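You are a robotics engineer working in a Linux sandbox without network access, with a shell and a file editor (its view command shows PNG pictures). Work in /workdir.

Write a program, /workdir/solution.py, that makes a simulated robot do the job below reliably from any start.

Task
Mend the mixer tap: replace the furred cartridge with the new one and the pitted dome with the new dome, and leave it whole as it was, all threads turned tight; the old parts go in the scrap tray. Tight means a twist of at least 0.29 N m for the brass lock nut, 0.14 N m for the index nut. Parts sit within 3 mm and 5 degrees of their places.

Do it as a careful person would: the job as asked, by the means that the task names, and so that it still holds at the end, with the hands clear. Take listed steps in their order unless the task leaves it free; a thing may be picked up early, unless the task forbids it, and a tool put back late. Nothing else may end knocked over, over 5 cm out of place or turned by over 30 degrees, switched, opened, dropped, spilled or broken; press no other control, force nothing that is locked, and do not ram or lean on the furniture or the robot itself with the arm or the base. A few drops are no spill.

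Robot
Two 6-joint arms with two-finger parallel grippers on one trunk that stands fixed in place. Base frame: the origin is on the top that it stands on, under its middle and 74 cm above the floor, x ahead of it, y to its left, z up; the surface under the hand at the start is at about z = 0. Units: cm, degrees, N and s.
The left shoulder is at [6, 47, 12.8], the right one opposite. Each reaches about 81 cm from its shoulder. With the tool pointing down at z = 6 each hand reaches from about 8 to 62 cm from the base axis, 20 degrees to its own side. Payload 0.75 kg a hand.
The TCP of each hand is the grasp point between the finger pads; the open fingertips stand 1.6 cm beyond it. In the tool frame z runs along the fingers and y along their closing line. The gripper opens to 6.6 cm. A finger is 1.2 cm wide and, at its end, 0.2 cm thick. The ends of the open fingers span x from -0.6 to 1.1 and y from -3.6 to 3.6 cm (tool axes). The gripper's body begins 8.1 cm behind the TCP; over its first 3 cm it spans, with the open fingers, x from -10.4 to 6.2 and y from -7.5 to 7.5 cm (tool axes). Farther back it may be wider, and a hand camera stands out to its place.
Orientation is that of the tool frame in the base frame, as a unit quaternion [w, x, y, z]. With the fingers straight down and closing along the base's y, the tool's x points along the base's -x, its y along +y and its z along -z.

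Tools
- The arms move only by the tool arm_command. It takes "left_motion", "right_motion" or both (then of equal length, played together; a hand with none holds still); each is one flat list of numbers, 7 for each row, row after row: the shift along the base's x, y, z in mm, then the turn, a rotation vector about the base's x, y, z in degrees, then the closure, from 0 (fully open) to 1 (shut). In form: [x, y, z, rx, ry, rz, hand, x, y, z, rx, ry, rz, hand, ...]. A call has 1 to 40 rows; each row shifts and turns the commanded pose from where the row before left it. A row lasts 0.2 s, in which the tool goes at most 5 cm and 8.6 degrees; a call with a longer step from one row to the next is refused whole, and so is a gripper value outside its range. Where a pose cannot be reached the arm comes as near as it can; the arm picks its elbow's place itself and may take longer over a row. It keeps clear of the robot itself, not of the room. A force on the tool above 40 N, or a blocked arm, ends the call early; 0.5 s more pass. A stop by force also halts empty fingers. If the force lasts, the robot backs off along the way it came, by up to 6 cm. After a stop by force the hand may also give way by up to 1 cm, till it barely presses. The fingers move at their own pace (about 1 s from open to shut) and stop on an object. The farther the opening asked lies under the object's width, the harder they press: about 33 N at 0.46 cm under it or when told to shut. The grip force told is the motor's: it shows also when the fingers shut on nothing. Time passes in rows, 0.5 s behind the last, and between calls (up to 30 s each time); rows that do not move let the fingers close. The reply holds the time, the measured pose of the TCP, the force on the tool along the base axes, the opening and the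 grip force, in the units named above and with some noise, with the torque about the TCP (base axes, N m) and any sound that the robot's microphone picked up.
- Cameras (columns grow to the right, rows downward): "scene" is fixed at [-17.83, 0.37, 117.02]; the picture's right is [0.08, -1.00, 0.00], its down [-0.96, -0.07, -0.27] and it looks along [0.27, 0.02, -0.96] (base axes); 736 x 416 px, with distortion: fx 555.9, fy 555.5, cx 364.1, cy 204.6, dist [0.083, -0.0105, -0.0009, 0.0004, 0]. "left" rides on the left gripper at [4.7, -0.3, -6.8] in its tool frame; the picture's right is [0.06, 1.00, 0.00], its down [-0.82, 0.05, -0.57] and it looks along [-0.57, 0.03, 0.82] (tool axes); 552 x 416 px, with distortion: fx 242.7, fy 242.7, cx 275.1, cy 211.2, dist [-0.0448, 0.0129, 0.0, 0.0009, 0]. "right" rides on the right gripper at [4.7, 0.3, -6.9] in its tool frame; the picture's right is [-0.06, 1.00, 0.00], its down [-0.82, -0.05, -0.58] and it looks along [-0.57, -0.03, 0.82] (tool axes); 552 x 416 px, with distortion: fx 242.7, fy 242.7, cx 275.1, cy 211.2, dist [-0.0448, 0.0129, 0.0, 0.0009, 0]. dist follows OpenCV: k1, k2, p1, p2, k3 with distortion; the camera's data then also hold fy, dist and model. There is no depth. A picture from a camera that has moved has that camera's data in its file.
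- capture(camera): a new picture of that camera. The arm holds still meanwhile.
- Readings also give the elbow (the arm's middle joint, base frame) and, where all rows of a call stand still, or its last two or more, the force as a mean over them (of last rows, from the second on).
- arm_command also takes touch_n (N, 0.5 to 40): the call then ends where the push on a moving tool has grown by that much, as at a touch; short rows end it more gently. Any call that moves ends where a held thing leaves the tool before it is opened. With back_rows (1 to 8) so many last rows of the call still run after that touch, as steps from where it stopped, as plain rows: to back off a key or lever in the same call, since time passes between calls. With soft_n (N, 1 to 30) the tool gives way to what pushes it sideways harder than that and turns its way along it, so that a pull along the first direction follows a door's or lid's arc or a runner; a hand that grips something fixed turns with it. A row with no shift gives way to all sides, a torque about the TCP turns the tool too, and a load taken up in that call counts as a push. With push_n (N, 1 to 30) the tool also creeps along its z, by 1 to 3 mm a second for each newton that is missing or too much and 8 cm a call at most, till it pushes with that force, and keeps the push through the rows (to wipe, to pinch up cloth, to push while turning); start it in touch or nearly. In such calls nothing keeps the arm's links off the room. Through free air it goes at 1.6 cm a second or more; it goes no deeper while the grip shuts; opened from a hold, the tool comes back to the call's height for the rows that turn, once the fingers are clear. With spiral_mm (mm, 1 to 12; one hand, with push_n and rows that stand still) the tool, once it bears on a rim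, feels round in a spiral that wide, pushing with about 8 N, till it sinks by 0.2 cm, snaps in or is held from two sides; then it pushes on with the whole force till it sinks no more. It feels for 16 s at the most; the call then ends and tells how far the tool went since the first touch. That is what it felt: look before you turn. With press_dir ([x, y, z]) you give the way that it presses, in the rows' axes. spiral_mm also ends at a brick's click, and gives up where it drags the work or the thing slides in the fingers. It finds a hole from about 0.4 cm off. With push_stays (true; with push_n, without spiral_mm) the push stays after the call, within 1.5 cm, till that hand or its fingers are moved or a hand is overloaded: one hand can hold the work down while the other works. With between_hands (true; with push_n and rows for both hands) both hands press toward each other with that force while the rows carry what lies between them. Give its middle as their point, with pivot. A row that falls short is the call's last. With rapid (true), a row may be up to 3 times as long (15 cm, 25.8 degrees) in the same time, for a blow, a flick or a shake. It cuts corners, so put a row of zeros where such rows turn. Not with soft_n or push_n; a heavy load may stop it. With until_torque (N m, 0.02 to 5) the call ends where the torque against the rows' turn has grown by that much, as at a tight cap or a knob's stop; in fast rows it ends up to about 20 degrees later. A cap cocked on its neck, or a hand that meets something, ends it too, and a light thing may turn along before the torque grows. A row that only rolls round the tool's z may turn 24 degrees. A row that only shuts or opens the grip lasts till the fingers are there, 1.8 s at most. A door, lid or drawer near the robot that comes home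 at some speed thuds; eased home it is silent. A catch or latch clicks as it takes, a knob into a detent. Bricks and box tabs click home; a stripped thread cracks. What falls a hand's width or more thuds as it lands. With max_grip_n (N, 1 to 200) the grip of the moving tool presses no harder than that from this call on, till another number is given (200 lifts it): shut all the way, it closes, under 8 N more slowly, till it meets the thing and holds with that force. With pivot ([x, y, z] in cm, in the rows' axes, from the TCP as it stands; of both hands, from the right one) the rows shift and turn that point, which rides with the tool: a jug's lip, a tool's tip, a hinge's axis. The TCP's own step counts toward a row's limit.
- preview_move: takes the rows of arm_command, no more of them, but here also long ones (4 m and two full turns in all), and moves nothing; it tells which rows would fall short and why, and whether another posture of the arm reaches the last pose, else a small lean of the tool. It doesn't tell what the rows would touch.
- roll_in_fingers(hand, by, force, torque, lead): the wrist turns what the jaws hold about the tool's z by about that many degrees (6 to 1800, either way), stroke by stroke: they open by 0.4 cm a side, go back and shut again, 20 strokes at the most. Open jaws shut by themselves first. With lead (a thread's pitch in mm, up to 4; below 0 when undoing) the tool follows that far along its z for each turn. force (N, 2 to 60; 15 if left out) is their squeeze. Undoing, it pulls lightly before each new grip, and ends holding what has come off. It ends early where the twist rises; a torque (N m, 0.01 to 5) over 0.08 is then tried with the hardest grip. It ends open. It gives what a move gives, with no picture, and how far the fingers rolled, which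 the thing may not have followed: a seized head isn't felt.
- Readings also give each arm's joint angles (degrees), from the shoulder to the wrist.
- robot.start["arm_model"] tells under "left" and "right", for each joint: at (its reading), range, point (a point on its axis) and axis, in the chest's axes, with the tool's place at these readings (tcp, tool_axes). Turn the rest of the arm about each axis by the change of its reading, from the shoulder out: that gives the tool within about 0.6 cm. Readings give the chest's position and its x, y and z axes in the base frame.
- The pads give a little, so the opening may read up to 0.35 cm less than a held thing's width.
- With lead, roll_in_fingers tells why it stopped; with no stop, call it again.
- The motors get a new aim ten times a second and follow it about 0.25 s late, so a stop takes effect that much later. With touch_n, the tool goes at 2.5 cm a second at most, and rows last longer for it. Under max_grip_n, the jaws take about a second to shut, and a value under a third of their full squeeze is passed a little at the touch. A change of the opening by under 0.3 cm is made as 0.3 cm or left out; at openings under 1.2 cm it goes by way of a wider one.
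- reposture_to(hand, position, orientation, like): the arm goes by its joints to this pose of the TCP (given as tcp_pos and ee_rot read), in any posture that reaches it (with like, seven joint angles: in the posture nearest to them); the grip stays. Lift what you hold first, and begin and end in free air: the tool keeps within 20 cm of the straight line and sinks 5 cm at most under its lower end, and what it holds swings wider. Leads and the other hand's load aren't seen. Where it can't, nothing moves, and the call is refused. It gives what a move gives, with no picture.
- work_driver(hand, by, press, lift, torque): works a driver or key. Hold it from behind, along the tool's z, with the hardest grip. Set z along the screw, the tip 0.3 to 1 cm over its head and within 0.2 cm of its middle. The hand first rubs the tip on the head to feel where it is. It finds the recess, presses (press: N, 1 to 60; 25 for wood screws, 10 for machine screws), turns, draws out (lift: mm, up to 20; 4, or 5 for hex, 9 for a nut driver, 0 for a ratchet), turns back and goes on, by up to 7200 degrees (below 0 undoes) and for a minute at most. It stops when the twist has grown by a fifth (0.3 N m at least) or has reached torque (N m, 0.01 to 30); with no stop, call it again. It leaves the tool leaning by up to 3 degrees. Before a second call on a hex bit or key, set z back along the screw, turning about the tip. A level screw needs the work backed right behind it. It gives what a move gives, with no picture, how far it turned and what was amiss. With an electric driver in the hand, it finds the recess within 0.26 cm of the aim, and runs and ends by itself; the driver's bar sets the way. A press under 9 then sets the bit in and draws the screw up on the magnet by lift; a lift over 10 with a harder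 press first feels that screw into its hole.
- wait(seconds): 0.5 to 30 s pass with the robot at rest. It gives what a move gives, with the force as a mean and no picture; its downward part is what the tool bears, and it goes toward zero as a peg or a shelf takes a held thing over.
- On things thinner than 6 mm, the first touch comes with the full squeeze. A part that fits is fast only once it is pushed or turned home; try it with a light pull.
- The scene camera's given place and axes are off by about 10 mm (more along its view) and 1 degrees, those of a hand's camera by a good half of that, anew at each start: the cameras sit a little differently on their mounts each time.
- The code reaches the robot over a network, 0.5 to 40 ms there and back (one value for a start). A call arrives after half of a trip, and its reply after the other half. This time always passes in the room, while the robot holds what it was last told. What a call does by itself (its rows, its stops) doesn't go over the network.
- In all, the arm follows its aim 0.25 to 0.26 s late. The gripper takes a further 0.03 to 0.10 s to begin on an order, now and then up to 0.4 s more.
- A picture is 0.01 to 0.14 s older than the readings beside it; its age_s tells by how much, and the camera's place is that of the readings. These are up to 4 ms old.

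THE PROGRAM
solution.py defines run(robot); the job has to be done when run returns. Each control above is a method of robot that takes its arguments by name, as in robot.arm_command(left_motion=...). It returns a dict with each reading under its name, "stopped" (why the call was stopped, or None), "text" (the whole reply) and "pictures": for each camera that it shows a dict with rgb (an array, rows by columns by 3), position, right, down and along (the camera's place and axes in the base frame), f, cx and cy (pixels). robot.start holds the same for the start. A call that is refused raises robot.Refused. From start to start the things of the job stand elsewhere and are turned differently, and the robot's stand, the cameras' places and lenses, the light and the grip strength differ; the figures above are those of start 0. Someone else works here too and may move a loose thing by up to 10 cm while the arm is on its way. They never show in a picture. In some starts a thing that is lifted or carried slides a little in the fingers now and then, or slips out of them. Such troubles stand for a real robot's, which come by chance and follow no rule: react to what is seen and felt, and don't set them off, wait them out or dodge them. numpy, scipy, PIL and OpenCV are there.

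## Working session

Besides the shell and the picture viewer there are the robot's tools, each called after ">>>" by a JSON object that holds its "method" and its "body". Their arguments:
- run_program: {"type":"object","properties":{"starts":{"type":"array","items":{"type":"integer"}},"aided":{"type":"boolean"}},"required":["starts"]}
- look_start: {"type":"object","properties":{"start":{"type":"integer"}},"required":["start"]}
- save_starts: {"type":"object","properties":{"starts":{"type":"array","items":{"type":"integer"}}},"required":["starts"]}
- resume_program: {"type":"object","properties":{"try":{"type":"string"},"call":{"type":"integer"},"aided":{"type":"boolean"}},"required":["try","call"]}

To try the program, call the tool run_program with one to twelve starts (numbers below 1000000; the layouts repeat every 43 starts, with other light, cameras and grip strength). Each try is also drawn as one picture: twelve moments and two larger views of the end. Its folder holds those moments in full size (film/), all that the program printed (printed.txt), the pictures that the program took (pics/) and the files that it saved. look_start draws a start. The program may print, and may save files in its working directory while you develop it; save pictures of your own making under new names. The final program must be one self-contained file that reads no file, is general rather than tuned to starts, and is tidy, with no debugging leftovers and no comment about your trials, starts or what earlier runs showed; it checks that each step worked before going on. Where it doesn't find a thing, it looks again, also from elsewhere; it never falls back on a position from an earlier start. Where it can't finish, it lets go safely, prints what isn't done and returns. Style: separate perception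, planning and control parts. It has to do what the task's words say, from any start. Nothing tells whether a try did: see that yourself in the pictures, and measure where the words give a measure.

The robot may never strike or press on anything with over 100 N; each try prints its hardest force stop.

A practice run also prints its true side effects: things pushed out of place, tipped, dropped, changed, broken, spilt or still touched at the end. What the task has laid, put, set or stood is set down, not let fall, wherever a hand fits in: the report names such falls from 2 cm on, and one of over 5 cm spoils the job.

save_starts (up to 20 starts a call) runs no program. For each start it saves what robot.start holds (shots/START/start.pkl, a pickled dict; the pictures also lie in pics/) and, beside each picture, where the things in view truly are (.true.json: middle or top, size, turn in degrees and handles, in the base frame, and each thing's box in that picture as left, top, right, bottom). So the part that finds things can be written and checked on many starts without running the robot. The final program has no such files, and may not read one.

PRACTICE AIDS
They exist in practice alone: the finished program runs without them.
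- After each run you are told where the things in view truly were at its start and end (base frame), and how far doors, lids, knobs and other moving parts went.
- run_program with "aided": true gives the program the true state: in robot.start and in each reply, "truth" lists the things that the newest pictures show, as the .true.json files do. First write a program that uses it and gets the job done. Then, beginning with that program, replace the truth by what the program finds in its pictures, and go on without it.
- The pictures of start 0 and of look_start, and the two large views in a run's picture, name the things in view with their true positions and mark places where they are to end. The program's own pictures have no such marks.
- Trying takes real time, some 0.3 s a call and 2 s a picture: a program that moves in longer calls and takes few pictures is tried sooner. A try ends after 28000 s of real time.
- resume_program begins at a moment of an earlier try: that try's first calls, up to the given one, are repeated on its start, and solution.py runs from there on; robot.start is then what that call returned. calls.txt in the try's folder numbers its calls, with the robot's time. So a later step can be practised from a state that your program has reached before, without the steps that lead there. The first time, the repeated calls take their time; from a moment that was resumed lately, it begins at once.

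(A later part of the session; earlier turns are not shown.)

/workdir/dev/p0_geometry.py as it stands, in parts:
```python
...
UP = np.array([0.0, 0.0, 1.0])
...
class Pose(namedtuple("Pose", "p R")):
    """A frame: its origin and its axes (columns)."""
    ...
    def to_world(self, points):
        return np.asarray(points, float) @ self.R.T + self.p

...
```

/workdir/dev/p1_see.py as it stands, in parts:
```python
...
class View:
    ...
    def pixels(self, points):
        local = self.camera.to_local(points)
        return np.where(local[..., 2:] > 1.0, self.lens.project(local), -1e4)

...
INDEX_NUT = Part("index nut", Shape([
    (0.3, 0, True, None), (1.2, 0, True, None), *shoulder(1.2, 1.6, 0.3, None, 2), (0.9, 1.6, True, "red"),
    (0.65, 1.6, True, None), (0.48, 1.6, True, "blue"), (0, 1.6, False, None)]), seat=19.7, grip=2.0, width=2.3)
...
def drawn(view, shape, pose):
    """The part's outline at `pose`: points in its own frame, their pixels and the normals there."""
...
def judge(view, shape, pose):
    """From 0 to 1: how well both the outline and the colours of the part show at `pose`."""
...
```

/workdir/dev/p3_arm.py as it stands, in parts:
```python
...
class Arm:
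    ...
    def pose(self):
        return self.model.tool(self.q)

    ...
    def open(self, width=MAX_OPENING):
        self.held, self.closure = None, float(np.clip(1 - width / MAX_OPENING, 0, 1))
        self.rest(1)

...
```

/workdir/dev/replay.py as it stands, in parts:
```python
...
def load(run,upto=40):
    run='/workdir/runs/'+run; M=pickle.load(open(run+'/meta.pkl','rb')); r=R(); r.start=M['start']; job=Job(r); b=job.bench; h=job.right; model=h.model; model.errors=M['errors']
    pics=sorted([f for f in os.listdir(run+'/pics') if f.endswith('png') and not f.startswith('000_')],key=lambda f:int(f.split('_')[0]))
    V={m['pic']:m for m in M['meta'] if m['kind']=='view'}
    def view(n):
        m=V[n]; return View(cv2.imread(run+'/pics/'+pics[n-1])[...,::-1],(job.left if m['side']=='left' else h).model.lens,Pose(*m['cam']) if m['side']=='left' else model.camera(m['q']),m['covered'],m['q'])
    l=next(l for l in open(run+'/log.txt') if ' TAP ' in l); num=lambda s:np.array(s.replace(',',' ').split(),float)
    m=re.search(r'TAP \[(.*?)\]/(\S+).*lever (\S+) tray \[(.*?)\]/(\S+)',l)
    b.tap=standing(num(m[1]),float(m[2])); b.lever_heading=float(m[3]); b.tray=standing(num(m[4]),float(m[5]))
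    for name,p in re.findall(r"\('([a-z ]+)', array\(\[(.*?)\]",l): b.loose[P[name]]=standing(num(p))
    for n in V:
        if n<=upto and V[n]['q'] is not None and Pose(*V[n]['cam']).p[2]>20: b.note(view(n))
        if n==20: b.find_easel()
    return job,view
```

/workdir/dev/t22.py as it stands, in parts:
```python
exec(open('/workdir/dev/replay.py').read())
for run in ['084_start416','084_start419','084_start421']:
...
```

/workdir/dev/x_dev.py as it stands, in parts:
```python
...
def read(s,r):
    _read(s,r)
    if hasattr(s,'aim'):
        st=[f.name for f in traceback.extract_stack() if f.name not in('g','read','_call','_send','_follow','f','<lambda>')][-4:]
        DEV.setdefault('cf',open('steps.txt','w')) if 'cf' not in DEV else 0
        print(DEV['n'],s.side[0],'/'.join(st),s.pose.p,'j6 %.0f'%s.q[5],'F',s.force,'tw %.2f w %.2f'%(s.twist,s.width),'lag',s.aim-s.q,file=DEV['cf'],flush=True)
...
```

>>> {"method": "run_program", "body": {"starts": [480,481,482,483,484,487,488,489,490,491,492,529]}}

```text
start 480: the program ran to its end; ended at 1744 s after 1437 calls; force stops 0; side effects: none; picture: runs/087_start480/film.png
truly, at the start (base frame, cm): new cartridge middle [36.4, -11.4, 5.0], turned -41.0 degrees; new dome middle [15.1, -7.0, 2.2], turned 72.0 degrees; tap lever middle [22.3, 3.0, 19.0], turned -150.0 degrees; index nut middle [24.0, 0.0, 20.5], turned -150.0 degrees; pitted dome middle [24.0, 0.0, 15.1], turned -150.0 degrees; mixer scrap top [22.5, -31.9, 0.4], turned -125.0 degrees; scrap tray middle [22.5, -31.9, 1.3], turned -125.0 degrees; large float middle [5.0, -24.0, 1.3], turned -79.0 degrees
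truly, at the end (base frame, cm): new dome middle [24.0, -0.1, 15.1], turned -48.0 degrees; tap lever middle [22.3, 3.0, 19.0], turned -151.0 degrees; index nut middle [24.0, 0.0, 20.5], turned 40.0 degrees; furred cartridge middle [21.8, -27.7, 5.4], turned -164.0 degrees; pitted dome middle [22.7, -34.8, 2.6], turned 151.0 degrees; mixer scrap top [22.5, -31.9, 0.4], turned -125.0 degrees; scrap tray middle [22.5, -31.9, 1.3], turned -125.0 degrees; easing oil cap middle [66.0, -58.0, 15.2], turned -103.0 degrees
The part left the fingers; trying again.
The lock nut is tightened to about 0.58 N m.
The lever doesn't point the way it did; trying again.
The part left the fingers; trying again.
The index nut is tightened to about 0.23 N m.
The tap is mended.

start 481: the program ran to its end; ended at 1360 s after 1265 calls; force stops 0; side effects: none; picture: runs/087_start481/film.png
truly, at the start (base frame, cm): new cartridge middle [27.8, -16.5, 5.0], turned 59.0 degrees; new dome middle [16.4, -16.8, 2.2], turned -107.0 degrees; tap lever middle [22.3, -2.0, 19.0], turned -150.0 degrees; index nut middle [24.0, -5.0, 20.5], turned -150.0 degrees; pitted dome middle [24.0, -5.0, 15.1], turned -150.0 degrees; mixer scrap top [32.2, -35.4, 0.4], turned -73.0 degrees; tap leaflet middle [48.2, 34.5, 13.3], turned -86.0 degrees; scrap tray middle [32.2, -35.4, 1.3], turned -73.0 degrees; large float middle [5.0, -29.0, 1.3], turned -79.0 degrees
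truly, at the end (base frame, cm): new dome middle [23.9, -5.0, 15.1], turned 117.0 degrees; tap lever middle [22.3, -2.0, 19.0], turned -150.0 degrees; index nut middle [24.0, -5.0, 20.5], turned 33.0 degrees; furred cartridge middle [28.6, -33.1, 5.4], turned 166.0 degrees; pitted dome middle [35.1, -36.4, 2.6], turned 167.0 degrees; mixer scrap top [32.2, -35.4, 0.4], turned -73.0 degrees; tap leaflet middle [48.2, 34.5, 13.3], turned -86.0 degrees; scrap tray middle [32.2, -35.4, 1.3], turned -73.0 degrees; easing oil cap middle [66.0, -63.0, 15.2], turned -103.0 degrees
The lock nut is tightened to about 0.53 N m.
The index nut doesn't rest on its thread; trying again.
The index nut is tightened to about 0.23 N m.
The tap is mended.

start 482: the program ran to its end; ended at 1333 s after 1156 calls; force stops 0; side effects: none; picture: runs/087_start482/film.png
truly, at the start (base frame, cm): new cartridge middle [31.4, -18.4, 5.0], turned 125.0 degrees; new dome middle [49.3, -12.5, 2.2], turned -105.0 degrees; tap lever middle [32.3, -2.0, 19.0], turned -150.0 degrees; index nut middle [34.0, -5.0, 20.5], turned -150.0 degrees; pitted dome middle [34.0, -5.0, 15.1], turned -150.0 degrees; mixer scrap top [37.1, -37.9, 0.4], turned -97.0 degrees; scrap tray middle [37.1, -37.9, 1.3], turned -97.0 degrees; large float middle [15.0, -29.0, 1.3], turned -79.0 degrees
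truly, at the end (base frame, cm): new dome middle [34.0, -5.1, 15.1], turned -30.0 degrees; tap lever middle [32.3, -2.0, 19.0], turned -151.0 degrees; index nut middle [34.0, -5.0, 20.5], turned -58.0 degrees; furred cartridge middle [34.6, -34.2, 5.4], turned -166.0 degrees; pitted dome middle [38.9, -40.5, 2.6], turned -166.0 degrees; mixer scrap top [37.2, -37.9, 0.4], turned -97.0 degrees; scrap tray middle [37.2, -37.9, 1.3], turned -97.0 degrees; large float middle [15.0, -29.0, 1.3], turned -79.0 degrees
The lock nut is tightened to about 0.54 N m.
The index nut is tightened to about 0.25 N m.
The tap is mended.

start 483: the program ran to its end; ended at 1379 s after 1206 calls; force stops 0; side effects: none; picture: runs/087_start483/film.png
truly, at the start (base frame, cm): new cartridge middle [8.9, 1.1, 5.0], turned -3.0 degrees; new dome middle [41.7, 0.2, 2.2], turned -53.0 degrees; tap lever middle [22.3, 3.0, 19.0], turned -150.0 degrees; index nut middle [24.0, 0.0, 20.5], turned -150.0 degrees; pitted dome middle [24.0, 0.0, 15.1], turned -150.0 degrees; mixer scrap top [32.0, -29.2, 0.4], turned -96.0 degrees; tap leaflet middle [51.2, 36.6, 13.3], turned -93.0 degrees; scrap tray middle [32.0, -29.2, 1.3], turned -96.0 degrees; large float middle [5.0, -24.0, 1.3], turned -79.0 degrees
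truly, at the end (base frame, cm): new dome middle [24.0, 0.1, 15.1], turned -8.0 degrees; tap lever middle [22.4, 3.0, 19.0], turned -152.0 degrees; index nut middle [24.0, 0.0, 20.5], turned -80.0 degrees; furred cartridge middle [29.1, -25.8, 5.4], turned -179.0 degrees; pitted dome middle [34.2, -31.5, 2.6], turned -179.0 degrees; mixer scrap top [32.0, -29.2, 0.4], turned -96.0 degrees; tap leaflet middle [51.2, 36.6, 13.3], turned -93.0 degrees; scrap tray middle [32.0, -29.2, 1.3], turned -96.0 degrees; easing oil cap middle [66.0, -58.0, 15.2], turned -103.0 degrees
The lock nut is tightened to about 0.63 N m.
The index nut is tightened to about 0.24 N m.
The tap is mended.

start 484: the program ran to its end; ended at 1027 s after 589 calls; force stops 0; side effects: none; picture: runs/087_start484/film.png
truly, at the start (base frame, cm): new cartridge middle [24.5, -13.9, 5.0], turned -88.0 degrees; new dome middle [48.4, -16.6, 2.2], turned 46.0 degrees; tap lever middle [22.3, 3.0, 19.0], turned -150.0 degrees; index nut middle [24.0, 0.0, 20.5], turned -150.0 degrees; pitted dome middle [24.0, 0.0, 15.1], turned -150.0 degrees; mixer scrap top [20.8, -31.0, 0.4], turned -119.0 degrees; scrap tray middle [20.8, -31.0, 1.3], turned -119.0 degrees; tap leaflet middle [54.7, 30.1, 13.3], turned -71.0 degrees; large float middle [5.0, -24.0, 1.3], turned -79.0 degrees
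truly, at the end (base frame, cm): new cartridge middle [24.5, -13.9, 5.0], turned -88.0 degrees; new dome middle [48.4, -16.6, 2.2], turned 46.0 degrees; tap lever middle [22.3, 3.0, 19.0], turned -150.0 degrees; index nut middle [-7.6, 13.4, 0.8], turned -84.0 degrees; pitted dome middle [24.0, 0.0, 15.1], turned -150.0 degrees; mixer scrap top [20.8, -31.0, 0.4], turned -119.0 degrees; tap leaflet middle [54.7, 30.1, 13.3], turned -71.0 degrees; scrap tray middle [20.8, -31.0, 1.3], turned -119.0 degrees; easing oil cap middle [66.0, -58.0, 15.2], turned -103.0 degrees
The part left the fingers; trying again.
A pose is out of reach; trying again.
A pose is out of reach; trying again.
A pose is out of reach; trying again.
A pose is out of reach; trying again.
A pose is out of reach; trying again.
Stopped: a pose is out of reach. Not done: taking off the index nut, taking off the lever, scrapping the pitted dome, taking off the lock nut, scrapping the furred cartridge, fitting the new cartridge, tightening the lock nut, fitting the new dome, fitting the lever, tightening the index nut, checking the scrap tray.

start 487: the program ran to its end; ended at 1290 s after 1136 calls; force stops 0; side effects: none; picture: runs/087_start487/film.png
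truly, at the start (base frame, cm): new cartridge middle [14.6, -12.4, 5.0], turned -102.0 degrees; new dome middle [12.6, 8.3, 2.2], turned -101.0 degrees; tap lever middle [22.3, 3.0, 19.0], turned -150.0 degrees; index nut middle [24.0, 0.0, 20.5], turned -150.0 degrees; pitted dome middle [24.0, 0.0, 15.1], turned -150.0 degrees; mixer scrap top [30.5, -32.7, 0.4], turned -111.0 degrees; scrap tray middle [30.5, -32.7, 1.3], turned -111.0 degrees; tap leaflet middle [48.5, 27.0, 13.3], turned -89.0 degrees; large float middle [5.0, -24.0, 1.3], turned -79.0 degrees
truly, at the end (base frame, cm): new dome middle [24.1, 0.0, 15.1], turned -55.0 degrees; tap lever middle [22.3, 3.0, 19.0], turned -150.0 degrees; index nut middle [24.0, 0.0, 20.5], turned -81.0 degrees; furred cartridge middle [28.7, -28.9, 5.4], turned 165.0 degrees; pitted dome middle [31.8, -35.7, 2.6], turned 168.0 degrees; mixer scrap top [30.5, -32.7, 0.4], turned -111.0 degrees; tap leaflet middle [48.5, 27.0, 13.3], turned -89.0 degrees; scrap tray middle [30.5, -32.7, 1.3], turned -111.0 degrees; easing oil cap middle [66.0, -58.0, 15.2], turned -103.0 degrees
The lock nut is tightened to about 0.59 N m.
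The index nut is tightened to about 0.26 N m.
The tap is mended.

start 488: the program ran to its end; ended at 1198 s after 1100 calls; force stops 0; side effects: none; picture: runs/087_start488/film.png
truly, at the start (base frame, cm): new cartridge middle [45.6, -14.6, 5.0], turned 138.0 degrees; new dome middle [54.7, -16.0, 2.2], turned -122.0 degrees; tap lever middle [27.3, -2.0, 19.0], turned -150.0 degrees; index nut middle [29.0, -5.0, 20.5], turned -150.0 degrees; pitted dome middle [29.0, -5.0, 15.1], turned -150.0 degrees; mixer scrap top [27.2, -37.7, 0.4], turned -83.0 degrees; scrap tray middle [27.2, -37.7, 1.3], turned -83.0 degrees; large float middle [10.0, -29.0, 1.3], turned -79.0 degrees
truly, at the end (base frame, cm): new dome middle [29.0, -5.1, 15.1], turned -92.0 degrees; tap lever middle [27.3, -2.0, 19.0], turned -150.0 degrees; index nut middle [29.0, -5.0, 20.5], turned -73.0 degrees; furred cartridge middle [30.2, -34.1, 5.4], turned 179.0 degrees; pitted dome middle [25.4, -40.0, 2.6], turned -166.0 degrees; mixer scrap top [27.2, -37.7, 0.4], turned -83.0 degrees; scrap tray middle [27.2, -37.7, 1.3], turned -83.0 degrees; large float middle [10.0, -29.0, 1.3], turned -79.0 degrees
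The lock nut is tightened to about 0.49 N m.
The index nut is tightened to about 0.33 N m.
The tap is mended.

start 489: the program ran to its end; ended at 1015 s after 659 calls; force stops 0; side effects: none; picture: runs/087_start489/film.png
truly, at the start (base frame, cm): new cartridge middle [27.7, -23.3, 5.0], turned -171.0 degrees; new dome middle [28.1, -14.5, 2.2], turned 27.0 degrees; tap lever middle [17.3, -2.0, 19.0], turned -150.0 degrees; index nut middle [19.0, -5.0, 20.5], turned -150.0 degrees; pitted dome middle [19.0, -5.0, 15.1], turned -150.0 degrees; mixer scrap top [23.7, -36.3, 0.4], turned -78.0 degrees; scrap tray middle [23.7, -36.3, 1.3], turned -78.0 degrees; easing oil cap middle [61.0, -63.0, 15.2], turned -103.0 degrees; tap grease lid middle [59.0, -50.0, 4.2], turned -86.0 degrees; tap grease tub middle [59.0, -50.0, 2.4], turned -86.0 degrees; easing oil can middle [61.0, -63.0, 8.0], turned -103.0 degrees; tap leaflet middle [39.8, 13.6, 13.3], turned -76.0 degrees
truly, at the end (base frame, cm): new cartridge middle [27.7, -23.3, 5.0], turned -171.0 degrees; new dome middle [28.1, -14.5, 2.2], turned 27.0 degrees; tap lever middle [17.3, -2.0, 19.0], turned -150.0 degrees; index nut middle [12.4, -24.2, 1.2], turned -101.0 degrees; pitted dome middle [19.0, -5.0, 15.1], turned -150.0 degrees; mixer scrap top [23.7, -36.3, 0.4], turned -78.0 degrees; scrap tray middle [23.7, -36.3, 1.3], turned -78.0 degrees; easing oil cap middle [61.0, -63.0, 15.2], turned -103.0 degrees; tap grease lid middle [59.0, -50.0, 4.2], turned -86.0 degrees; tap leaflet middle [39.8, 13.6, 13.3], turned -76.0 degrees; tap grease tub middle [59.0, -50.0, 2.4], turned -86.0 degrees; easing oil can middle [61.0, -63.0, 8.0], turned -103.0 degrees
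The part left the fingers; trying again.
The part left the fingers; trying again.
The fingers don't hold the index nut; trying again.
The fingers don't hold the index nut; trying again.
There is no room to put the index nut down; trying again.
There is no room to put the index nut down; trying again.
Stopped: there is no room to put the index nut down. Not done: taking off the index nut, taking off the lever, scrapping the pitted dome, taking off the lock nut, scrapping the furred cartridge, fitting the new cartridge, tightening the lock nut, fitting the new dome, fitting the lever, tightening the index nut, checking the scrap tray.
In bringing the hand clear: there is no room to put the index nut down.

start 490: the program ran to its end; ended at 1360 s after 1186 calls; force stops 0; side effects: none; picture: runs/087_start490/film.png
truly, at the start (base frame, cm): new cartridge middle [9.0, -14.7, 5.0], turned 160.0 degrees; new dome middle [39.2, 4.0, 2.2], turned -30.0 degrees; tap lever middle [22.3, 3.0, 19.0], turned -150.0 degrees; index nut middle [24.0, 0.0, 20.5], turned -150.0 degrees; pitted dome middle [24.0, 0.0, 15.1], turned -150.0 degrees; mixer scrap top [22.6, -31.4, 0.4], turned -107.0 degrees; scrap tray middle [22.6, -31.4, 1.3], turned -107.0 degrees; tap leaflet middle [54.7, 31.4, 13.3], turned -92.0 degrees; large float middle [5.0, -24.0, 1.3], turned -79.0 degrees
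truly, at the end (base frame, cm): new dome middle [24.0, 0.0, 15.1], turned -2.0 degrees; tap lever middle [22.3, 3.0, 19.0], turned -150.0 degrees; index nut middle [24.0, 0.0, 20.5], turned -60.0 degrees; furred cartridge middle [20.5, -27.4, 5.4], turned -150.0 degrees; pitted dome middle [24.1, -33.9, 2.6], turned 171.0 degrees; mixer scrap top [22.6, -31.4, 0.4], turned -107.0 degrees; tap leaflet middle [54.7, 31.4, 13.3], turned -92.0 degrees; scrap tray middle [22.6, -31.4, 1.3], turned -107.0 degrees; easing oil cap middle [66.0, -58.0, 15.2], turned -103.0 degrees
The lock nut is tightened to about 0.51 N m.
The index nut is tightened to about 0.25 N m.
The tap is mended.

start 491: the program ran to its end; ended at 1683 s after 1314 calls; force stops 0; side effects: none; picture: runs/087_start491/film.png
truly, at the start (base frame, cm): new cartridge middle [9.7, -7.3, 5.0], turned 177.0 degrees; new dome middle [18.0, -16.5, 2.2], turned 10.0 degrees; tap lever middle [22.3, -2.0, 19.0], turned -150.0 degrees; index nut middle [24.0, -5.0, 20.5], turned -150.0 degrees; pitted dome middle [24.0, -5.0, 15.1], turned -150.0 degrees; mixer scrap top [33.9, -30.9, 0.4], turned -67.0 degrees; scrap tray middle [33.9, -30.9, 1.3], turned -67.0 degrees; tap leaflet middle [54.0, 27.4, 13.3], turned -106.0 degrees; large float middle [5.0, -29.0, 1.3], turned -79.0 degrees
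truly, at the end (base frame, cm): new dome middle [24.0, -5.0, 15.1], turned -139.0 degrees; tap lever middle [22.3, -2.1, 19.0], turned -150.0 degrees; index nut middle [24.0, -5.0, 20.5], turned 166.0 degrees; furred cartridge middle [35.6, -26.8, 5.4], turned -149.0 degrees; pitted dome middle [32.7, -33.7, 2.6], turned 123.0 degrees; mixer scrap top [33.9, -30.9, 0.4], turned -67.0 degrees; scrap tray middle [33.9, -30.9, 1.3], turned -67.0 degrees; tap leaflet middle [54.0, 27.4, 13.3], turned -106.0 degrees; easing oil cap middle [66.0, -63.0, 15.2], turned -103.0 degrees
The part left the fingers; trying again.
The lock nut is tightened to about 0.61 N m.
The index nut is tightened to about 0.23 N m.
The tap is mended.

start 492: the program ran to its end; ended at 1307 s after 1113 calls; force stops 0; side effects: none; picture: runs/087_start492/film.png
truly, at the start (base frame, cm): new cartridge middle [9.6, -11.4, 5.0], turned 46.0 degrees; new dome middle [14.4, -0.7, 2.2], turned 162.0 degrees; tap lever middle [22.3, 3.0, 19.0], turned -150.0 degrees; index nut middle [24.0, 0.0, 20.5], turned -150.0 degrees; pitted dome middle [24.0, 0.0, 15.1], turned -150.0 degrees; mixer scrap top [20.6, -29.3, 0.4], turned 29.0 degrees; tap leaflet middle [42.1, 39.7, 13.3], turned -76.0 degrees; scrap tray middle [20.6, -29.3, 1.3], turned 29.0 degrees; large float middle [5.0, -24.0, 1.3], turned -79.0 degrees
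truly, at the end (base frame, cm): new dome middle [24.0, 0.0, 15.1], turned -153.0 degrees; tap lever middle [22.3, 3.0, 19.0], turned -150.0 degrees; index nut middle [24.0, 0.0, 20.5], turned -59.0 degrees; furred cartridge middle [21.8, -25.1, 5.4], turned -151.0 degrees; pitted dome middle [19.8, -32.2, 2.6], turned -151.0 degrees; mixer scrap top [20.6, -29.3, 0.4], turned 29.0 degrees; tap leaflet middle [42.1, 39.7, 13.3], turned -76.0 degrees; scrap tray middle [20.6, -29.3, 1.3], turned 29.0 degrees; easing oil cap middle [66.0, -58.0, 15.2], turned -103.0 degrees
The lock nut is tightened to about 0.55 N m.
The index nut is tightened to about 0.25 N m.
The tap is mended.

start 529: the program ran to its end; ended at 1516 s after 1246 calls; force stops 0; side effects: none; picture: runs/087_start529/film.png
truly, at the start (base frame, cm): new cartridge middle [32.0, 10.9, 5.0], turned 52.0 degrees; new dome middle [18.8, -0.1, 2.2], turned -117.0 degrees; tap lever middle [32.3, -2.0, 19.0], turned -150.0 degrees; index nut middle [34.0, -5.0, 20.5], turned -150.0 degrees; pitted dome middle [34.0, -5.0, 15.1], turned -150.0 degrees; mixer scrap top [40.9, -22.5, 0.4], turned -82.0 degrees; scrap tray middle [40.9, -22.5, 1.3], turned -82.0 degrees; tap leaflet middle [52.3, 33.4, 13.3], turned -110.0 degrees; large float middle [15.0, -29.0, 1.3], turned -79.0 degrees
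truly, at the end (base frame, cm): new cartridge middle [34.0, -5.0, 15.6], turned 66.0 degrees; new dome middle [33.9, -5.1, 15.1], turned 137.0 degrees; brass lock nut middle [34.0, -5.0, 14.7], turned -163.0 degrees; tap lever middle [32.2, -2.1, 19.0], turned -149.0 degrees; index nut middle [34.0, -5.0, 20.5], turned -70.0 degrees; furred cartridge middle [37.4, -19.6, 5.4], turned -152.0 degrees; pitted dome middle [43.2, -24.4, 2.6], turned -152.0 degrees; mixer scrap top [40.9, -22.5, 0.4], turned -82.0 degrees; tap leaflet middle [52.3, 33.4, 13.3], turned -110.0 degrees; large float middle [15.0, -29.0, 1.3], turned -79.0 degrees; small float middle [7.0, -65.0, 1.1], turned -7.0 degrees
The lock nut is tightened to about 0.56 N m.
The index nut is tightened to about 0.23 N m.
The tap is mended.
```

```bash
cd /workdir/runs; awk '/> remove index nut/,0' 087_start484/log.txt | grep -v "   find \|areas" | cut -c1-230 | head -n 90
```

```text
  66 > remove index nut
  66  > detach index nut
  66   > grip_on_tap index nut -48.47
  72    see_on_tap index nut -> [24.07  0.16 19.68]/119 s0.62
  83    slide [24.08  0.17 21.7 ]/y-48/t0 4.00 -> -0.16 p [24.09  0.24 21.54] F [ 5.7 11.9  4.5]
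  85    close 30.00 -> 2.24
  85   > unscrew index nut
 101    close 30.00 -> 2.27
 120    close 30.00 -> 2.30
 131    close 30.00 -> 2.30
 147    close 30.00 -> 2.28
 165    close 30.00 -> 2.27
 182    close 30.00 -> 2.27
 188    slide [24.07  0.27 23.86]/y45/t1 7.00 -> -0.09 p [24.06  0.24 23.96] F [ 0.8  0.1 -3.2]
 191   inspect -> True index nut hold [-0.06  0.01  2.03] pitch -0.3 s0.82
 191  > park
 191   plan_put [ 10. -12.   0.] None -> [ 10. -12.   0.]/-105
 193   TEXT arm_command ['heard: thud', 'stopped in row 7 (right hand): the held thing left the tool; the commanded pose is now the measured one']
 193   !! TROUBLE in park the part left the fingers p [23.87 -9.98 24.39] w 0.0
 193  > free_hand
 196  > locate_neighbours index nut
 200  > pick index nut
 200   > stand_up index nut
 200    > locate index nut
 200     > seek_fallen index nut [23.9  -9.91  0.  ]/0
 209      find_covered [24, 25, 26] [(25.2, 9.7)]
 223      find_fallen [27, 28, 29] [25.15  9.7   0.  ] [24.24  9.85  1.42]/side163 s0.17 all ['0.00', '0.17', '0.09'] mid [23.48 10.09  1.42] [] 1s NO
 236      find_covered [30, 31, 32] [(29.4, -0.3), (24.9, 5.2)]
 250      find_fallen [33, 34, 35] [29.45 -0.3   0.  ] [28.44 -0.05  0.73]/side-94 s0.24 all ['0.00', '0.24', '0.08'] mid [28.38 -0.84  0.73] [] 1s NO
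 266      find_fallen [36, 37, 38] [24.9   5.23  4.3 ] [23.54  3.98  5.68]/side47 s0.11 all ['0.00', '0.11', '0.08'] mid [24.09  4.57  5.68] [] 1s NO
 279      find_covered [39, 40, 41] [(29.4, 0.4), (24.4, 5.5)]
 288      find_covered [42, 43, 44] [(20.9, 11.7)]
 303      find_fallen [45, 46, 47] [20.94 11.67  0.  ] [20.66 12.44  0.97]/side171 s0.13 all ['0.00', '0.13', '0.05'] mid [19.87 12.57  0.97] [] 1s NO
 314      find_covered [48, 49, 50] [(4.8, -25.2), (4.4, -24.6), (6.3, -23.9), (-0.7, 7.7)]
 328      find_fallen [51, 52, 53] [  6.27 -23.93   0.  ] [  6.31 -24.28   1.29]/side-10 s0.26 all ['0.00', '0.26', '0.16'] mid [  7.1  -24.42   1.29] [] 1s NO
 344      find_fallen [54, 55, 56] [  4.44 -24.64   0.  ] [  5.45 -23.7    1.54]/side-160 s0.39 all ['0.00', '0.39', '0.31'] mid [  4.7  -23.98   1.54] [] 1s OK
 344      admits index nut [  5.45 -23.7    1.54]/side-160 0.00 -> False
 355      find_fallen [57, 58] [-0.67  7.73  0.  ] [-0.48  6.74  1.58]/side-101 s0.19 all ['0.00', '0.19', '0.05'] mid [-0.64  5.96  1.58] [] 1s NO
 366      find_covered [59, 60, 61] []
 378      find_covered [62, 63, 64] [(7.6, -25.2)]
 392      find_fallen [65, 66, 67] [  7.65 -25.2    0.  ] [  6.59 -24.22   1.33]/side-8 s0.17 all ['0.00', '0.17', '0.11'] mid [  7.38 -24.33   1.33] [] 1s NO
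 392      > seek_standing index nut [23.9  -9.91  0.  ]/0
 454      find_fallen [83, 84] [-7.54 13.05  0.  ] [-7.46 13.41 -0.27]/-0 s0.42 all ['0.42', '0.30', '0.47'] mid [-7.46 13.41  0.53] [] 1s OK
 454      admits index nut [-7.46 13.41 -0.27]/-0 0.00 -> True
 454   plan_pick right index nut [-7.46 13.41 -0.27]/-0 False -> [-7.46 13.41  1.73]/y60/t40 room 1.0
 454   plan_pick right index nut [-7.46 13.41 -0.27]/-0 -> [-7.46 13.41  1.73]/y60/t40 room 1.0
 454   > grip index nut [-7.46 13.41 -0.27]/-0 [-7.46 13.41  1.73]/y60/t40 4.00
 455    !! TROUBLE in grip a pose is out of reach p [-1.01 10.98 12.91] w 4.0
 455  > free_hand
 458  > locate_neighbours index nut
 458  > pick index nut
 458   > stand_up index nut
 458    > locate index nut
 458     > seek_fallen index nut [-7.46 13.41 -0.27]/-0
 468      find_covered [85, 86] [(-7.6, 12.5), (-7.7, 13.5)]
 478      find_fallen [87, 88] [-7.69 13.5   0.  ] [-7.48 13.42 -0.26]/-0 s0.48 all ['0.48', '0.27', '0.49'] mid [-7.48 13.42  0.54] [] 1s OK
 478      admits index nut [-7.48 13.42 -0.26]/-0 0.00 -> True
 478   plan_pick right index nut [-7.48 13.42 -0.26]/-0 False -> [-7.48 13.42  1.74]/y60/t40 room 1.1
 478   plan_pick right index nut [-7.48 13.42 -0.26]/-0 -> [-7.48 13.42  1.74]/y60/t40 room 1.1
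 478   > grip index nut [-7.48 13.42 -0.26]/-0 [-7.48 13.42  1.74]/y60/t40 4.00
 479    !! TROUBLE in grip a pose is out of reach p [-1.22 11.73 12.48] w 4.0
 479  > free_hand
 483  > locate_neighbours index nut
 483  > pick index nut
 483   > stand_up index nut
 483    > locate index nut
 483     > seek_fallen index nut [-7.48 13.42 -0.26]/-0
 493      find_covered [89, 90] [(-7.6, 13.5)]
 503      find_fallen [91, 92] [-7.6 13.5  0. ] [-7.44 13.39 -0.22]/-0 s0.45 all ['0.45', '0.28', '0.46'] mid [-7.44 13.39  0.58] [] 1s OK
 503      admits index nut [-7.44 13.39 -0.22]/-0 0.00 -> True
 503   plan_pick right index nut [-7.44 13.39 -0.22]/-0 False -> [-7.44 13.39  1.78]/y60/t40 room 1.0
 503   plan_pick right index nut [-7.44 13.39 -0.22]/-0 -> [-7.44 13.39  1.78]/y60/t40 room 1.0
 503   > grip index nut [-7.44 13.39 -0.22]/-0 [-7.44 13.39  1.78]/y60/t40 4.00
 504    !! TROUBLE in grip a pose is out of reach p [-0.97 11.75 12.6 ] w 4.0
 504  > free_hand
 507  > locate_neighbours index nut
 507  > pick index nut
 507   > stand_up index nut
 507    > locate index nut
 507     > seek_fallen index nut [-7.44 13.39 -0.22]/-0
 517      find_covered [93, 94] [(-7.3, 12.6), (-7.6, 13.5)]
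 527      find_fallen [95, 96] [-7.64 13.46  0.  ] [-7.5  13.4  -0.28]/-0 s0.46 all ['0.46', '0.28', '0.47'] mid [-7.5  13.4   0.52] [] 1s OK
 527      admits index nut [-7.5  13.4  -0.28]/-0 0.00 -> True
 527   plan_pick right index nut [-7.5  13.4  -0.28]/-0 False -> [-7.5  13.4   1.72]/y60/t40 room 1.1
 527   plan_pick right index nut [-7.5  13.4  -0.28]/-0 -> [-7.5  13.4   1.72]/y60/t40 room 1.1
 527   > grip index nut [-7.5  13.4  -0.28]/-0 [-7.5  13.4   1.72]/y60/t40 4.00
 528    !! TROUBLE in grip a pose is out of reach p [-1.09 11.73 12.57] w 4.0
 528  > free_hand
 532  > locate_neighbours index nut
 532  > pick index nut
```

```bash
cd /workdir/runs; awk '/> remove index nut/,0' 087_start489/log.txt | grep -v "   find \|areas" | awk '!/plan_put.*None/ || c++<3' | cut -c1-230 | head -n 150
```

```text
  66 > remove index nut
  66  > detach index nut
  66   > grip_on_tap index nut -44.47
  71    see_on_tap index nut -> [18.87 -4.84 19.69]/120 s0.66
  76    slide [18.87 -4.83 21.7 ]/y-44/t0 4.00 -> -0.04 p [18.87 -4.77 21.66] F [2.  8.6 3.2]
  82    close 30.00 -> 2.27
  82   > unscrew index nut
  93    close 30.00 -> 2.27
 106    close 30.00 -> 2.30
 119    close 30.00 -> 2.30
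 131    close 30.00 -> 2.30
 143    close 30.00 -> 2.27
 154    close 30.00 -> 2.27
 160    slide [18.93 -4.81 23.72]/y3/t0 7.00 -> -0.06 p [18.95 -4.77 23.78] F [ 0.4  0.9 -2.9]
 163   inspect -> True index nut hold [ 0.05 -0.02  1.99] pitch -0.1 s0.79
 163  > park
 163   plan_put [ 13. -23.   0.] None -> [ 13. -23.   0.]/-120
 167   spot_is_bare 23 True
 167   > set_down [ 13. -23.   0.]/-120
 169    TEXT arm_command ['heard: thud', 'stopped in row 9 (right hand): the held thing left the tool; the commanded pose is now the measured one']
 169    !! TROUBLE in set_down the part left the fingers p [ 12.99 -22.83  13.8 ] w 0.0
 169  > free_hand
 174  > locate_neighbours index nut
 180  > pick index nut
 180   > stand_up index nut
 180    > locate index nut
 180     > seek_fallen index nut [ 12.99 -22.89   0.  ]/0
 189      find_covered [26, 27, 28] [(17.4, -24.1), (31.0, -22.4)]
 203      find_fallen [29, 30, 31] [ 17.43 -24.07   0.  ] [ 17.29 -24.16   1.41]/y-180/t0 s0.57 all ['0.00', '0.18', '0.57'] mid [ 17.29 -24.16   0.61] [] 1s OK
 203      admits index nut [ 17.29 -24.16   1.41]/y-180/t0 0.00 -> True
 203    > tip_up index nut [ 17.29 -24.16   1.41]/y-180/t0
 203     fallen_grasp 2 [ 16.7  -23.57   1.86]/y-225/t40
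 203     > grip index nut [ 17.29 -24.16   1.41]/y-180/t0 [ 16.7  -23.57   1.86]/y-225/t40
 217      slide [ 16.7  -23.57   1.86]/y-225/t40 4.00 -> 0.01 p [ 16.73 -23.48   1.86] F [0.9 0.4 2.8]
 221      close 30.00 -> 2.30
 224     inspect -> True index nut hold [0.57 0.01 0.64] pitch 140.3 s0.70
 224     > park
 224      plan_put [ 13. -23.   0.] None -> [ 12.31 -22.6    1.2 ]/side-30
 229      spot_is_bare 33 True
 229      > set_down [ 12.31 -22.6    1.2 ]/side-30
 233       inspect -> True index nut hold [ 0.55 -0.01  0.69] pitch 145.2 s0.66
 243       slide [ 12.09 -22.46   1.04]/y-30/t55 3.00 -> 0.96 p [ 12.13 -22.44   2.  ] F [-1.6 -1.8  7.6]
 246    > locate index nut
 246     > seek_fallen index nut [ 12.35 -22.57   1.2 ]/side-30
 257      find_covered [35, 36, 37] [(31.0, -22.5), (13.3, -22.9)]
 271      find_fallen [38, 39, 40] [ 13.27 -22.93   0.  ] [ 13.73 -23.15   1.09]/side151 s0.37 all ['0.00', '0.37', '0.32'] mid [ 13.03 -22.76   1.09] [] 1s OK
 271      admits index nut [ 13.73 -23.15   1.09]/side151 0.00 -> True
 271    > tip_up index nut [ 13.73 -23.15   1.09]/side151
 271     fallen_grasp 2 [ 12.12 -22.26   1.86]/y-209/t40
 271     > grip index nut [ 13.73 -23.15   1.09]/side151 [ 12.12 -22.26   1.86]/y-209/t40
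 281      slide [ 12.12 -22.26   1.86]/y-209/t40 4.00 -> 0.03 p [ 12.1  -22.16   1.89] F [0.2 1.4 3.3]
 287      close 30.00 -> 2.27
 290     inspect -> True index nut hold [ 0.48 -0.04  3.61] pitch 56.0 s0.51
 290     > park
 290      plan_put [ 13. -23.   0.] None -> [ 13. -23.   0.]/75
 295      spot_is_bare 42 True
 295      > set_down [ 13. -23.   0.]/75
 299       inspect -> True index nut hold [1.58 0.01 1.71] pitch 70.8 s0.51
 302       slide [ 11.94 -22.71   1.06]/y-15/t71 3.00 -> 2.18 p [ 11.97 -22.66   3.23] F [ 0.6  2.2 10.5]
 307       measure index nut [ 13.04 -22.95   0.  ]/75 2.00 -> [ 12.96 -23.06   0.28]/75
 307    > locate index nut
 307     > seek_standing index nut [ 12.96 -23.06   0.  ]/75
 391     > seek_fallen index nut [ 12.96 -23.06   0.  ]/75
 401      find_covered [70, 71, 72] [(14.3, -23.3), (31.0, -22.4)]
 415      find_fallen [73, 74, 75] [ 14.25 -23.28   0.  ] [ 14.22 -23.35   1.39]/y-180/t0 s0.57 all ['0.00', '0.28', '0.57'] mid [ 14.22 -23.35   0.59] [] 1s OK
 415      admits index nut [ 14.22 -23.35   1.39]/y-180/t0 0.00 -> True
 415    > tip_up index nut [ 14.22 -23.35   1.39]/y-180/t0
 415     fallen_grasp 2 [ 13.8  -22.63   1.86]/y-240/t40
 415     > grip index nut [ 14.22 -23.35   1.39]/y-180/t0 [ 13.8  -22.63   1.86]/y-240/t40
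 427      slide [ 13.8  -22.63   1.86]/y-240/t40 4.00 -> -0.01 p [ 13.77 -22.67   1.85] F [0.2 0.3 2.7]
 428      close 30.00 -> 2.30
 431     inspect -> True index nut hold [0.45 0.01 0.64] pitch 144.9 s0.63
 431     > park
 436      spot_is_bare 77 True
 436      > set_down [ 12.31 -22.6    1.2 ]/side-30
 438       TEXT arm_command ['stopped in row 14 (right hand): the held thing left the tool; the commanded pose is now the measured one']
 438       !! TROUBLE in set_down the part left the fingers p [ 12.06 -22.39   5.33] w 0.0
 438  > free_hand
 442  > locate_neighbours index nut
 448  > pick index nut
 448   > stand_up index nut
 448    > locate index nut
 448     > seek_fallen index nut [ 12.29 -22.52   0.  ]/0
 457      find_covered [80, 81, 82] [(16.0, -25.0), (31.0, -22.4)]
 471      find_fallen [83, 84, 85] [ 16.02 -24.98   0.  ] [ 15.94 -25.03   1.41]/y-180/t0 s0.58 all ['0.00', '0.22', '0.58'] mid [ 15.94 -25.03   0.61] [] 2s OK
 471      admits index nut [ 15.94 -25.03   1.41]/y-180/t0 0.00 -> True
 471    > tip_up index nut [ 15.94 -25.03   1.41]/y-180/t0
 471     fallen_grasp 2 [ 15.53 -24.31   1.86]/y-240/t40
 471     > grip index nut [ 15.94 -25.03   1.41]/y-180/t0 [ 15.53 -24.31   1.86]/y-240/t40
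 485      slide [ 15.53 -24.31   1.86]/y-240/t40 4.00 -> 0.01 p [ 15.5  -24.28   1.86] F [-0.1 -1.1  1.5]
 486      close 30.00 -> 2.27
 489     inspect -> True index nut hold [0.53 0.   0.62] pitch 140.5 s0.56
 489     > park
 494      spot_is_bare 87 True
 494      > set_down [ 12.31 -22.6    1.2 ]/side-30
 498       inspect -> True index nut hold [ 0.46 -0.    0.75] pitch 145.6 s0.67
 508       slide [ 12.   -22.41   1.  ]/y-30/t56 3.00 -> 0.95 p [ 11.98 -22.43   1.95] F [-0.9  0.8  6.1]
 511    > locate index nut
 511     > seek_fallen index nut [ 12.28 -22.62   1.2 ]/side-30
 522      find_covered [89, 90, 91] [(12.6, -24.0), (31.0, -22.5)]
 536      find_fallen [92, 93, 94] [ 12.58 -23.96   0.  ] [ 12.11 -24.7    1.27]/side71 s0.34 all ['0.00', '0.34', '0.30'] mid [ 12.37 -23.94   1.27] [] 1s OK
 536      admits index nut [ 12.11 -24.7    1.27]/side71 0.00 -> True
 536    > tip_up index nut [ 12.11 -24.7    1.27]/side71
 536     fallen_grasp 2 None
 536     fallen_grasp 10 [ 12.52 -23.52   2.27]/y71/t0
 536     > grip index nut [ 12.11 -24.7    1.27]/side71 [ 12.52 -23.52   2.27]/y71/t0
 545      slide [ 12.52 -23.52   2.27]/y71/t0 4.00 -> -0.00 p [ 12.57 -23.45   2.27] F [-0.1  1.1  2.2]
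 548      close 30.00 -> 1.55
 548      !! TROUBLE in grip the fingers don't hold the index nut p [ 12.54 -23.49   2.33] w 1.55
 548  > free_hand
 552  > locate_neighbours index nut
 558  > pick index nut
 558   > stand_up index nut
 558    > locate index nut
 558     > seek_fallen index nut [ 12.11 -24.7    1.27]/side71
 567      find_covered [97, 98, 99] [(12.6, -24.2), (31.0, -22.3)]
 581      find_fallen [100, 101, 102] [ 12.55 -24.18   0.  ] [ 12.2  -24.95   1.3 ]/side79 s0.33 all ['0.00', '0.33', '0.26'] mid [ 12.36 -24.16   1.3 ] [] 2s OK
 581      admits index nut [ 12.2  -24.95   1.3 ]/side79 0.00 -> True
 581    > tip_up index nut [ 12.2  -24.95   1.3 ]/side79
 581     fallen_grasp 2 None
 581     fallen_grasp 10 [ 12.44 -23.72   2.3 ]/y79/t0
 581     > grip index nut [ 12.2  -24.95   1.3 ]/side79 [ 12.44 -23.72   2.3 ]/y79/t0
 591      slide [ 12.44 -23.72   2.3 ]/y79/t0 4.00 -> -0.01 p [ 12.46 -23.77   2.29] F [1.1 0.3 3.1]
 592      close 30.00 -> 1.55
 592      !! TROUBLE in grip the fingers don't hold the index nut p [ 12.42 -23.74   2.21] w 1.55
 592  > free_hand
 596  > locate_neighbours index nut
 602  > pick index nut
 602   > stand_up index nut
 602    > locate index nut
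 602     > seek_fallen index nut [ 12.2  -24.95   1.3 ]/side79
 611      find_covered [105, 106, 107] [(12.5, -24.2), (31.0, -22.3)]
 625      find_fallen [108, 109, 110] [ 12.52 -24.24   0.  ] [ 13.18 -24.41   1.37]/side169 s0.34 all ['0.00', '0.34', '0.31'] mid [ 12.4  -24.26   1.37] [] 2s OK
 625      admits index nut [ 13.18 -24.41   1.37]/side169 0.00 -> True
 625    > tip_up index nut [ 13.18 -24.41   1.37]/side169
 625     fallen_grasp 2 [ 11.38 -24.06   1.98]/y-191/t40
 625     > grip index nut [ 13.18 -24.41   1.37]/side169 [ 11.38 -24.06   1.98]/y-191/t40
 636      slide [ 11.38 -24.06   1.98]/y-191/t40 4.00 -> 0.03 p [ 11.4  -23.99   2.  ] F [-0.4  0.6  2.6]
 640      close 30.00 -> 2.27
 643     inspect -> True index nut hold [1.32 0.06 0.78] pitch 56.6 s0.76
 643     > park
 643      !! TROUBLE in park there is no room to put the index nut down p [ 11.27 -24.07   5.63] w 2.27
 643  > free_hand
 643   > park
 643    !! TROUBLE in park there is no room to put the index nut down p [ 11.27 -24.07   5.63] w 2.27
 643  > free_hand
 643   > park
 643    !! TROUBLE in park there is no room to put the index nut down p [ 11.27 -24.07   5.63] w 2.27
 643 > free_hand
 643  > park
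```

```bash
cd /workdir/dev && grep "^ 643" ../runs/087_start489/log.txt | head -n 8 | cut -c1-160; cat > t24.py <<'EOF'
exec(open('/workdir/dev/replay.py').read())
run='087_start489'
job,view=load(run)
M=pickle.load(open('/workdir/runs/'+run+'/meta.pkl','rb'))
rows=[]
for pics in ([38,39,40],[92,93,94],[100,101,102],[108,109,110]):
    m=next(m for m in M['meta'] if m['kind']=='fallen' and m['pics']==pics); pose=Pose(*m['res'][0][0]); row=[]
    for n in pics:
        v=view(n); c=v.pixels(pose.to_world(UP*0.8)); raw=cv2.imread(glob.glob('/workdir/runs/%s/pics/*'%run)[0]) 
        S=4; H=32; x0,y0=int(c[0])-H,int(c[1])-H
        im=cv2.resize(np.ascontiguousarray(v.rgb[y0:y0+2*H,x0:x0+2*H,::-1]),None,fx=S,fy=S,interpolation=cv2.INTER_CUBIC); im2=im.copy()
        for p in drawn(v,INDEX_NUT.shape,pose)[1]: cv2.circle(im2,(int((p[0]-x0+.5)*S),int((p[1]-y0+.5)*S)),1,(0,255,0),-1)
        cv2.putText(im2,'%d %.2f'%(n,judge(v,INDEX_NUT.shape,pose)),(3,14),0,0.5,(255,255,255),1)
        row+= [im,im2]
    rows.append(np.hstack(row))
cv2.imwrite('/workdir/dev/view/nut489.png',np.vstack(rows))
EOF
python3 t24.py
```

```text
 643     inspect -> True index nut hold [1.32 0.06 0.78] pitch 56.6 s0.76
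 643     > park
 643      plan_put [ 13. -23.   0.] None -> None
 643      plan_put [ 40. -20.   0.] None -> None
 643      plan_put [ 38. -29.   0.] None -> None
 643      plan_put [ 47. -29.   0.] None -> None
 643      plan_put [  7. -18.   0.] None -> None
 643      plan_put [ 40. -38.   0.] None -> None
```

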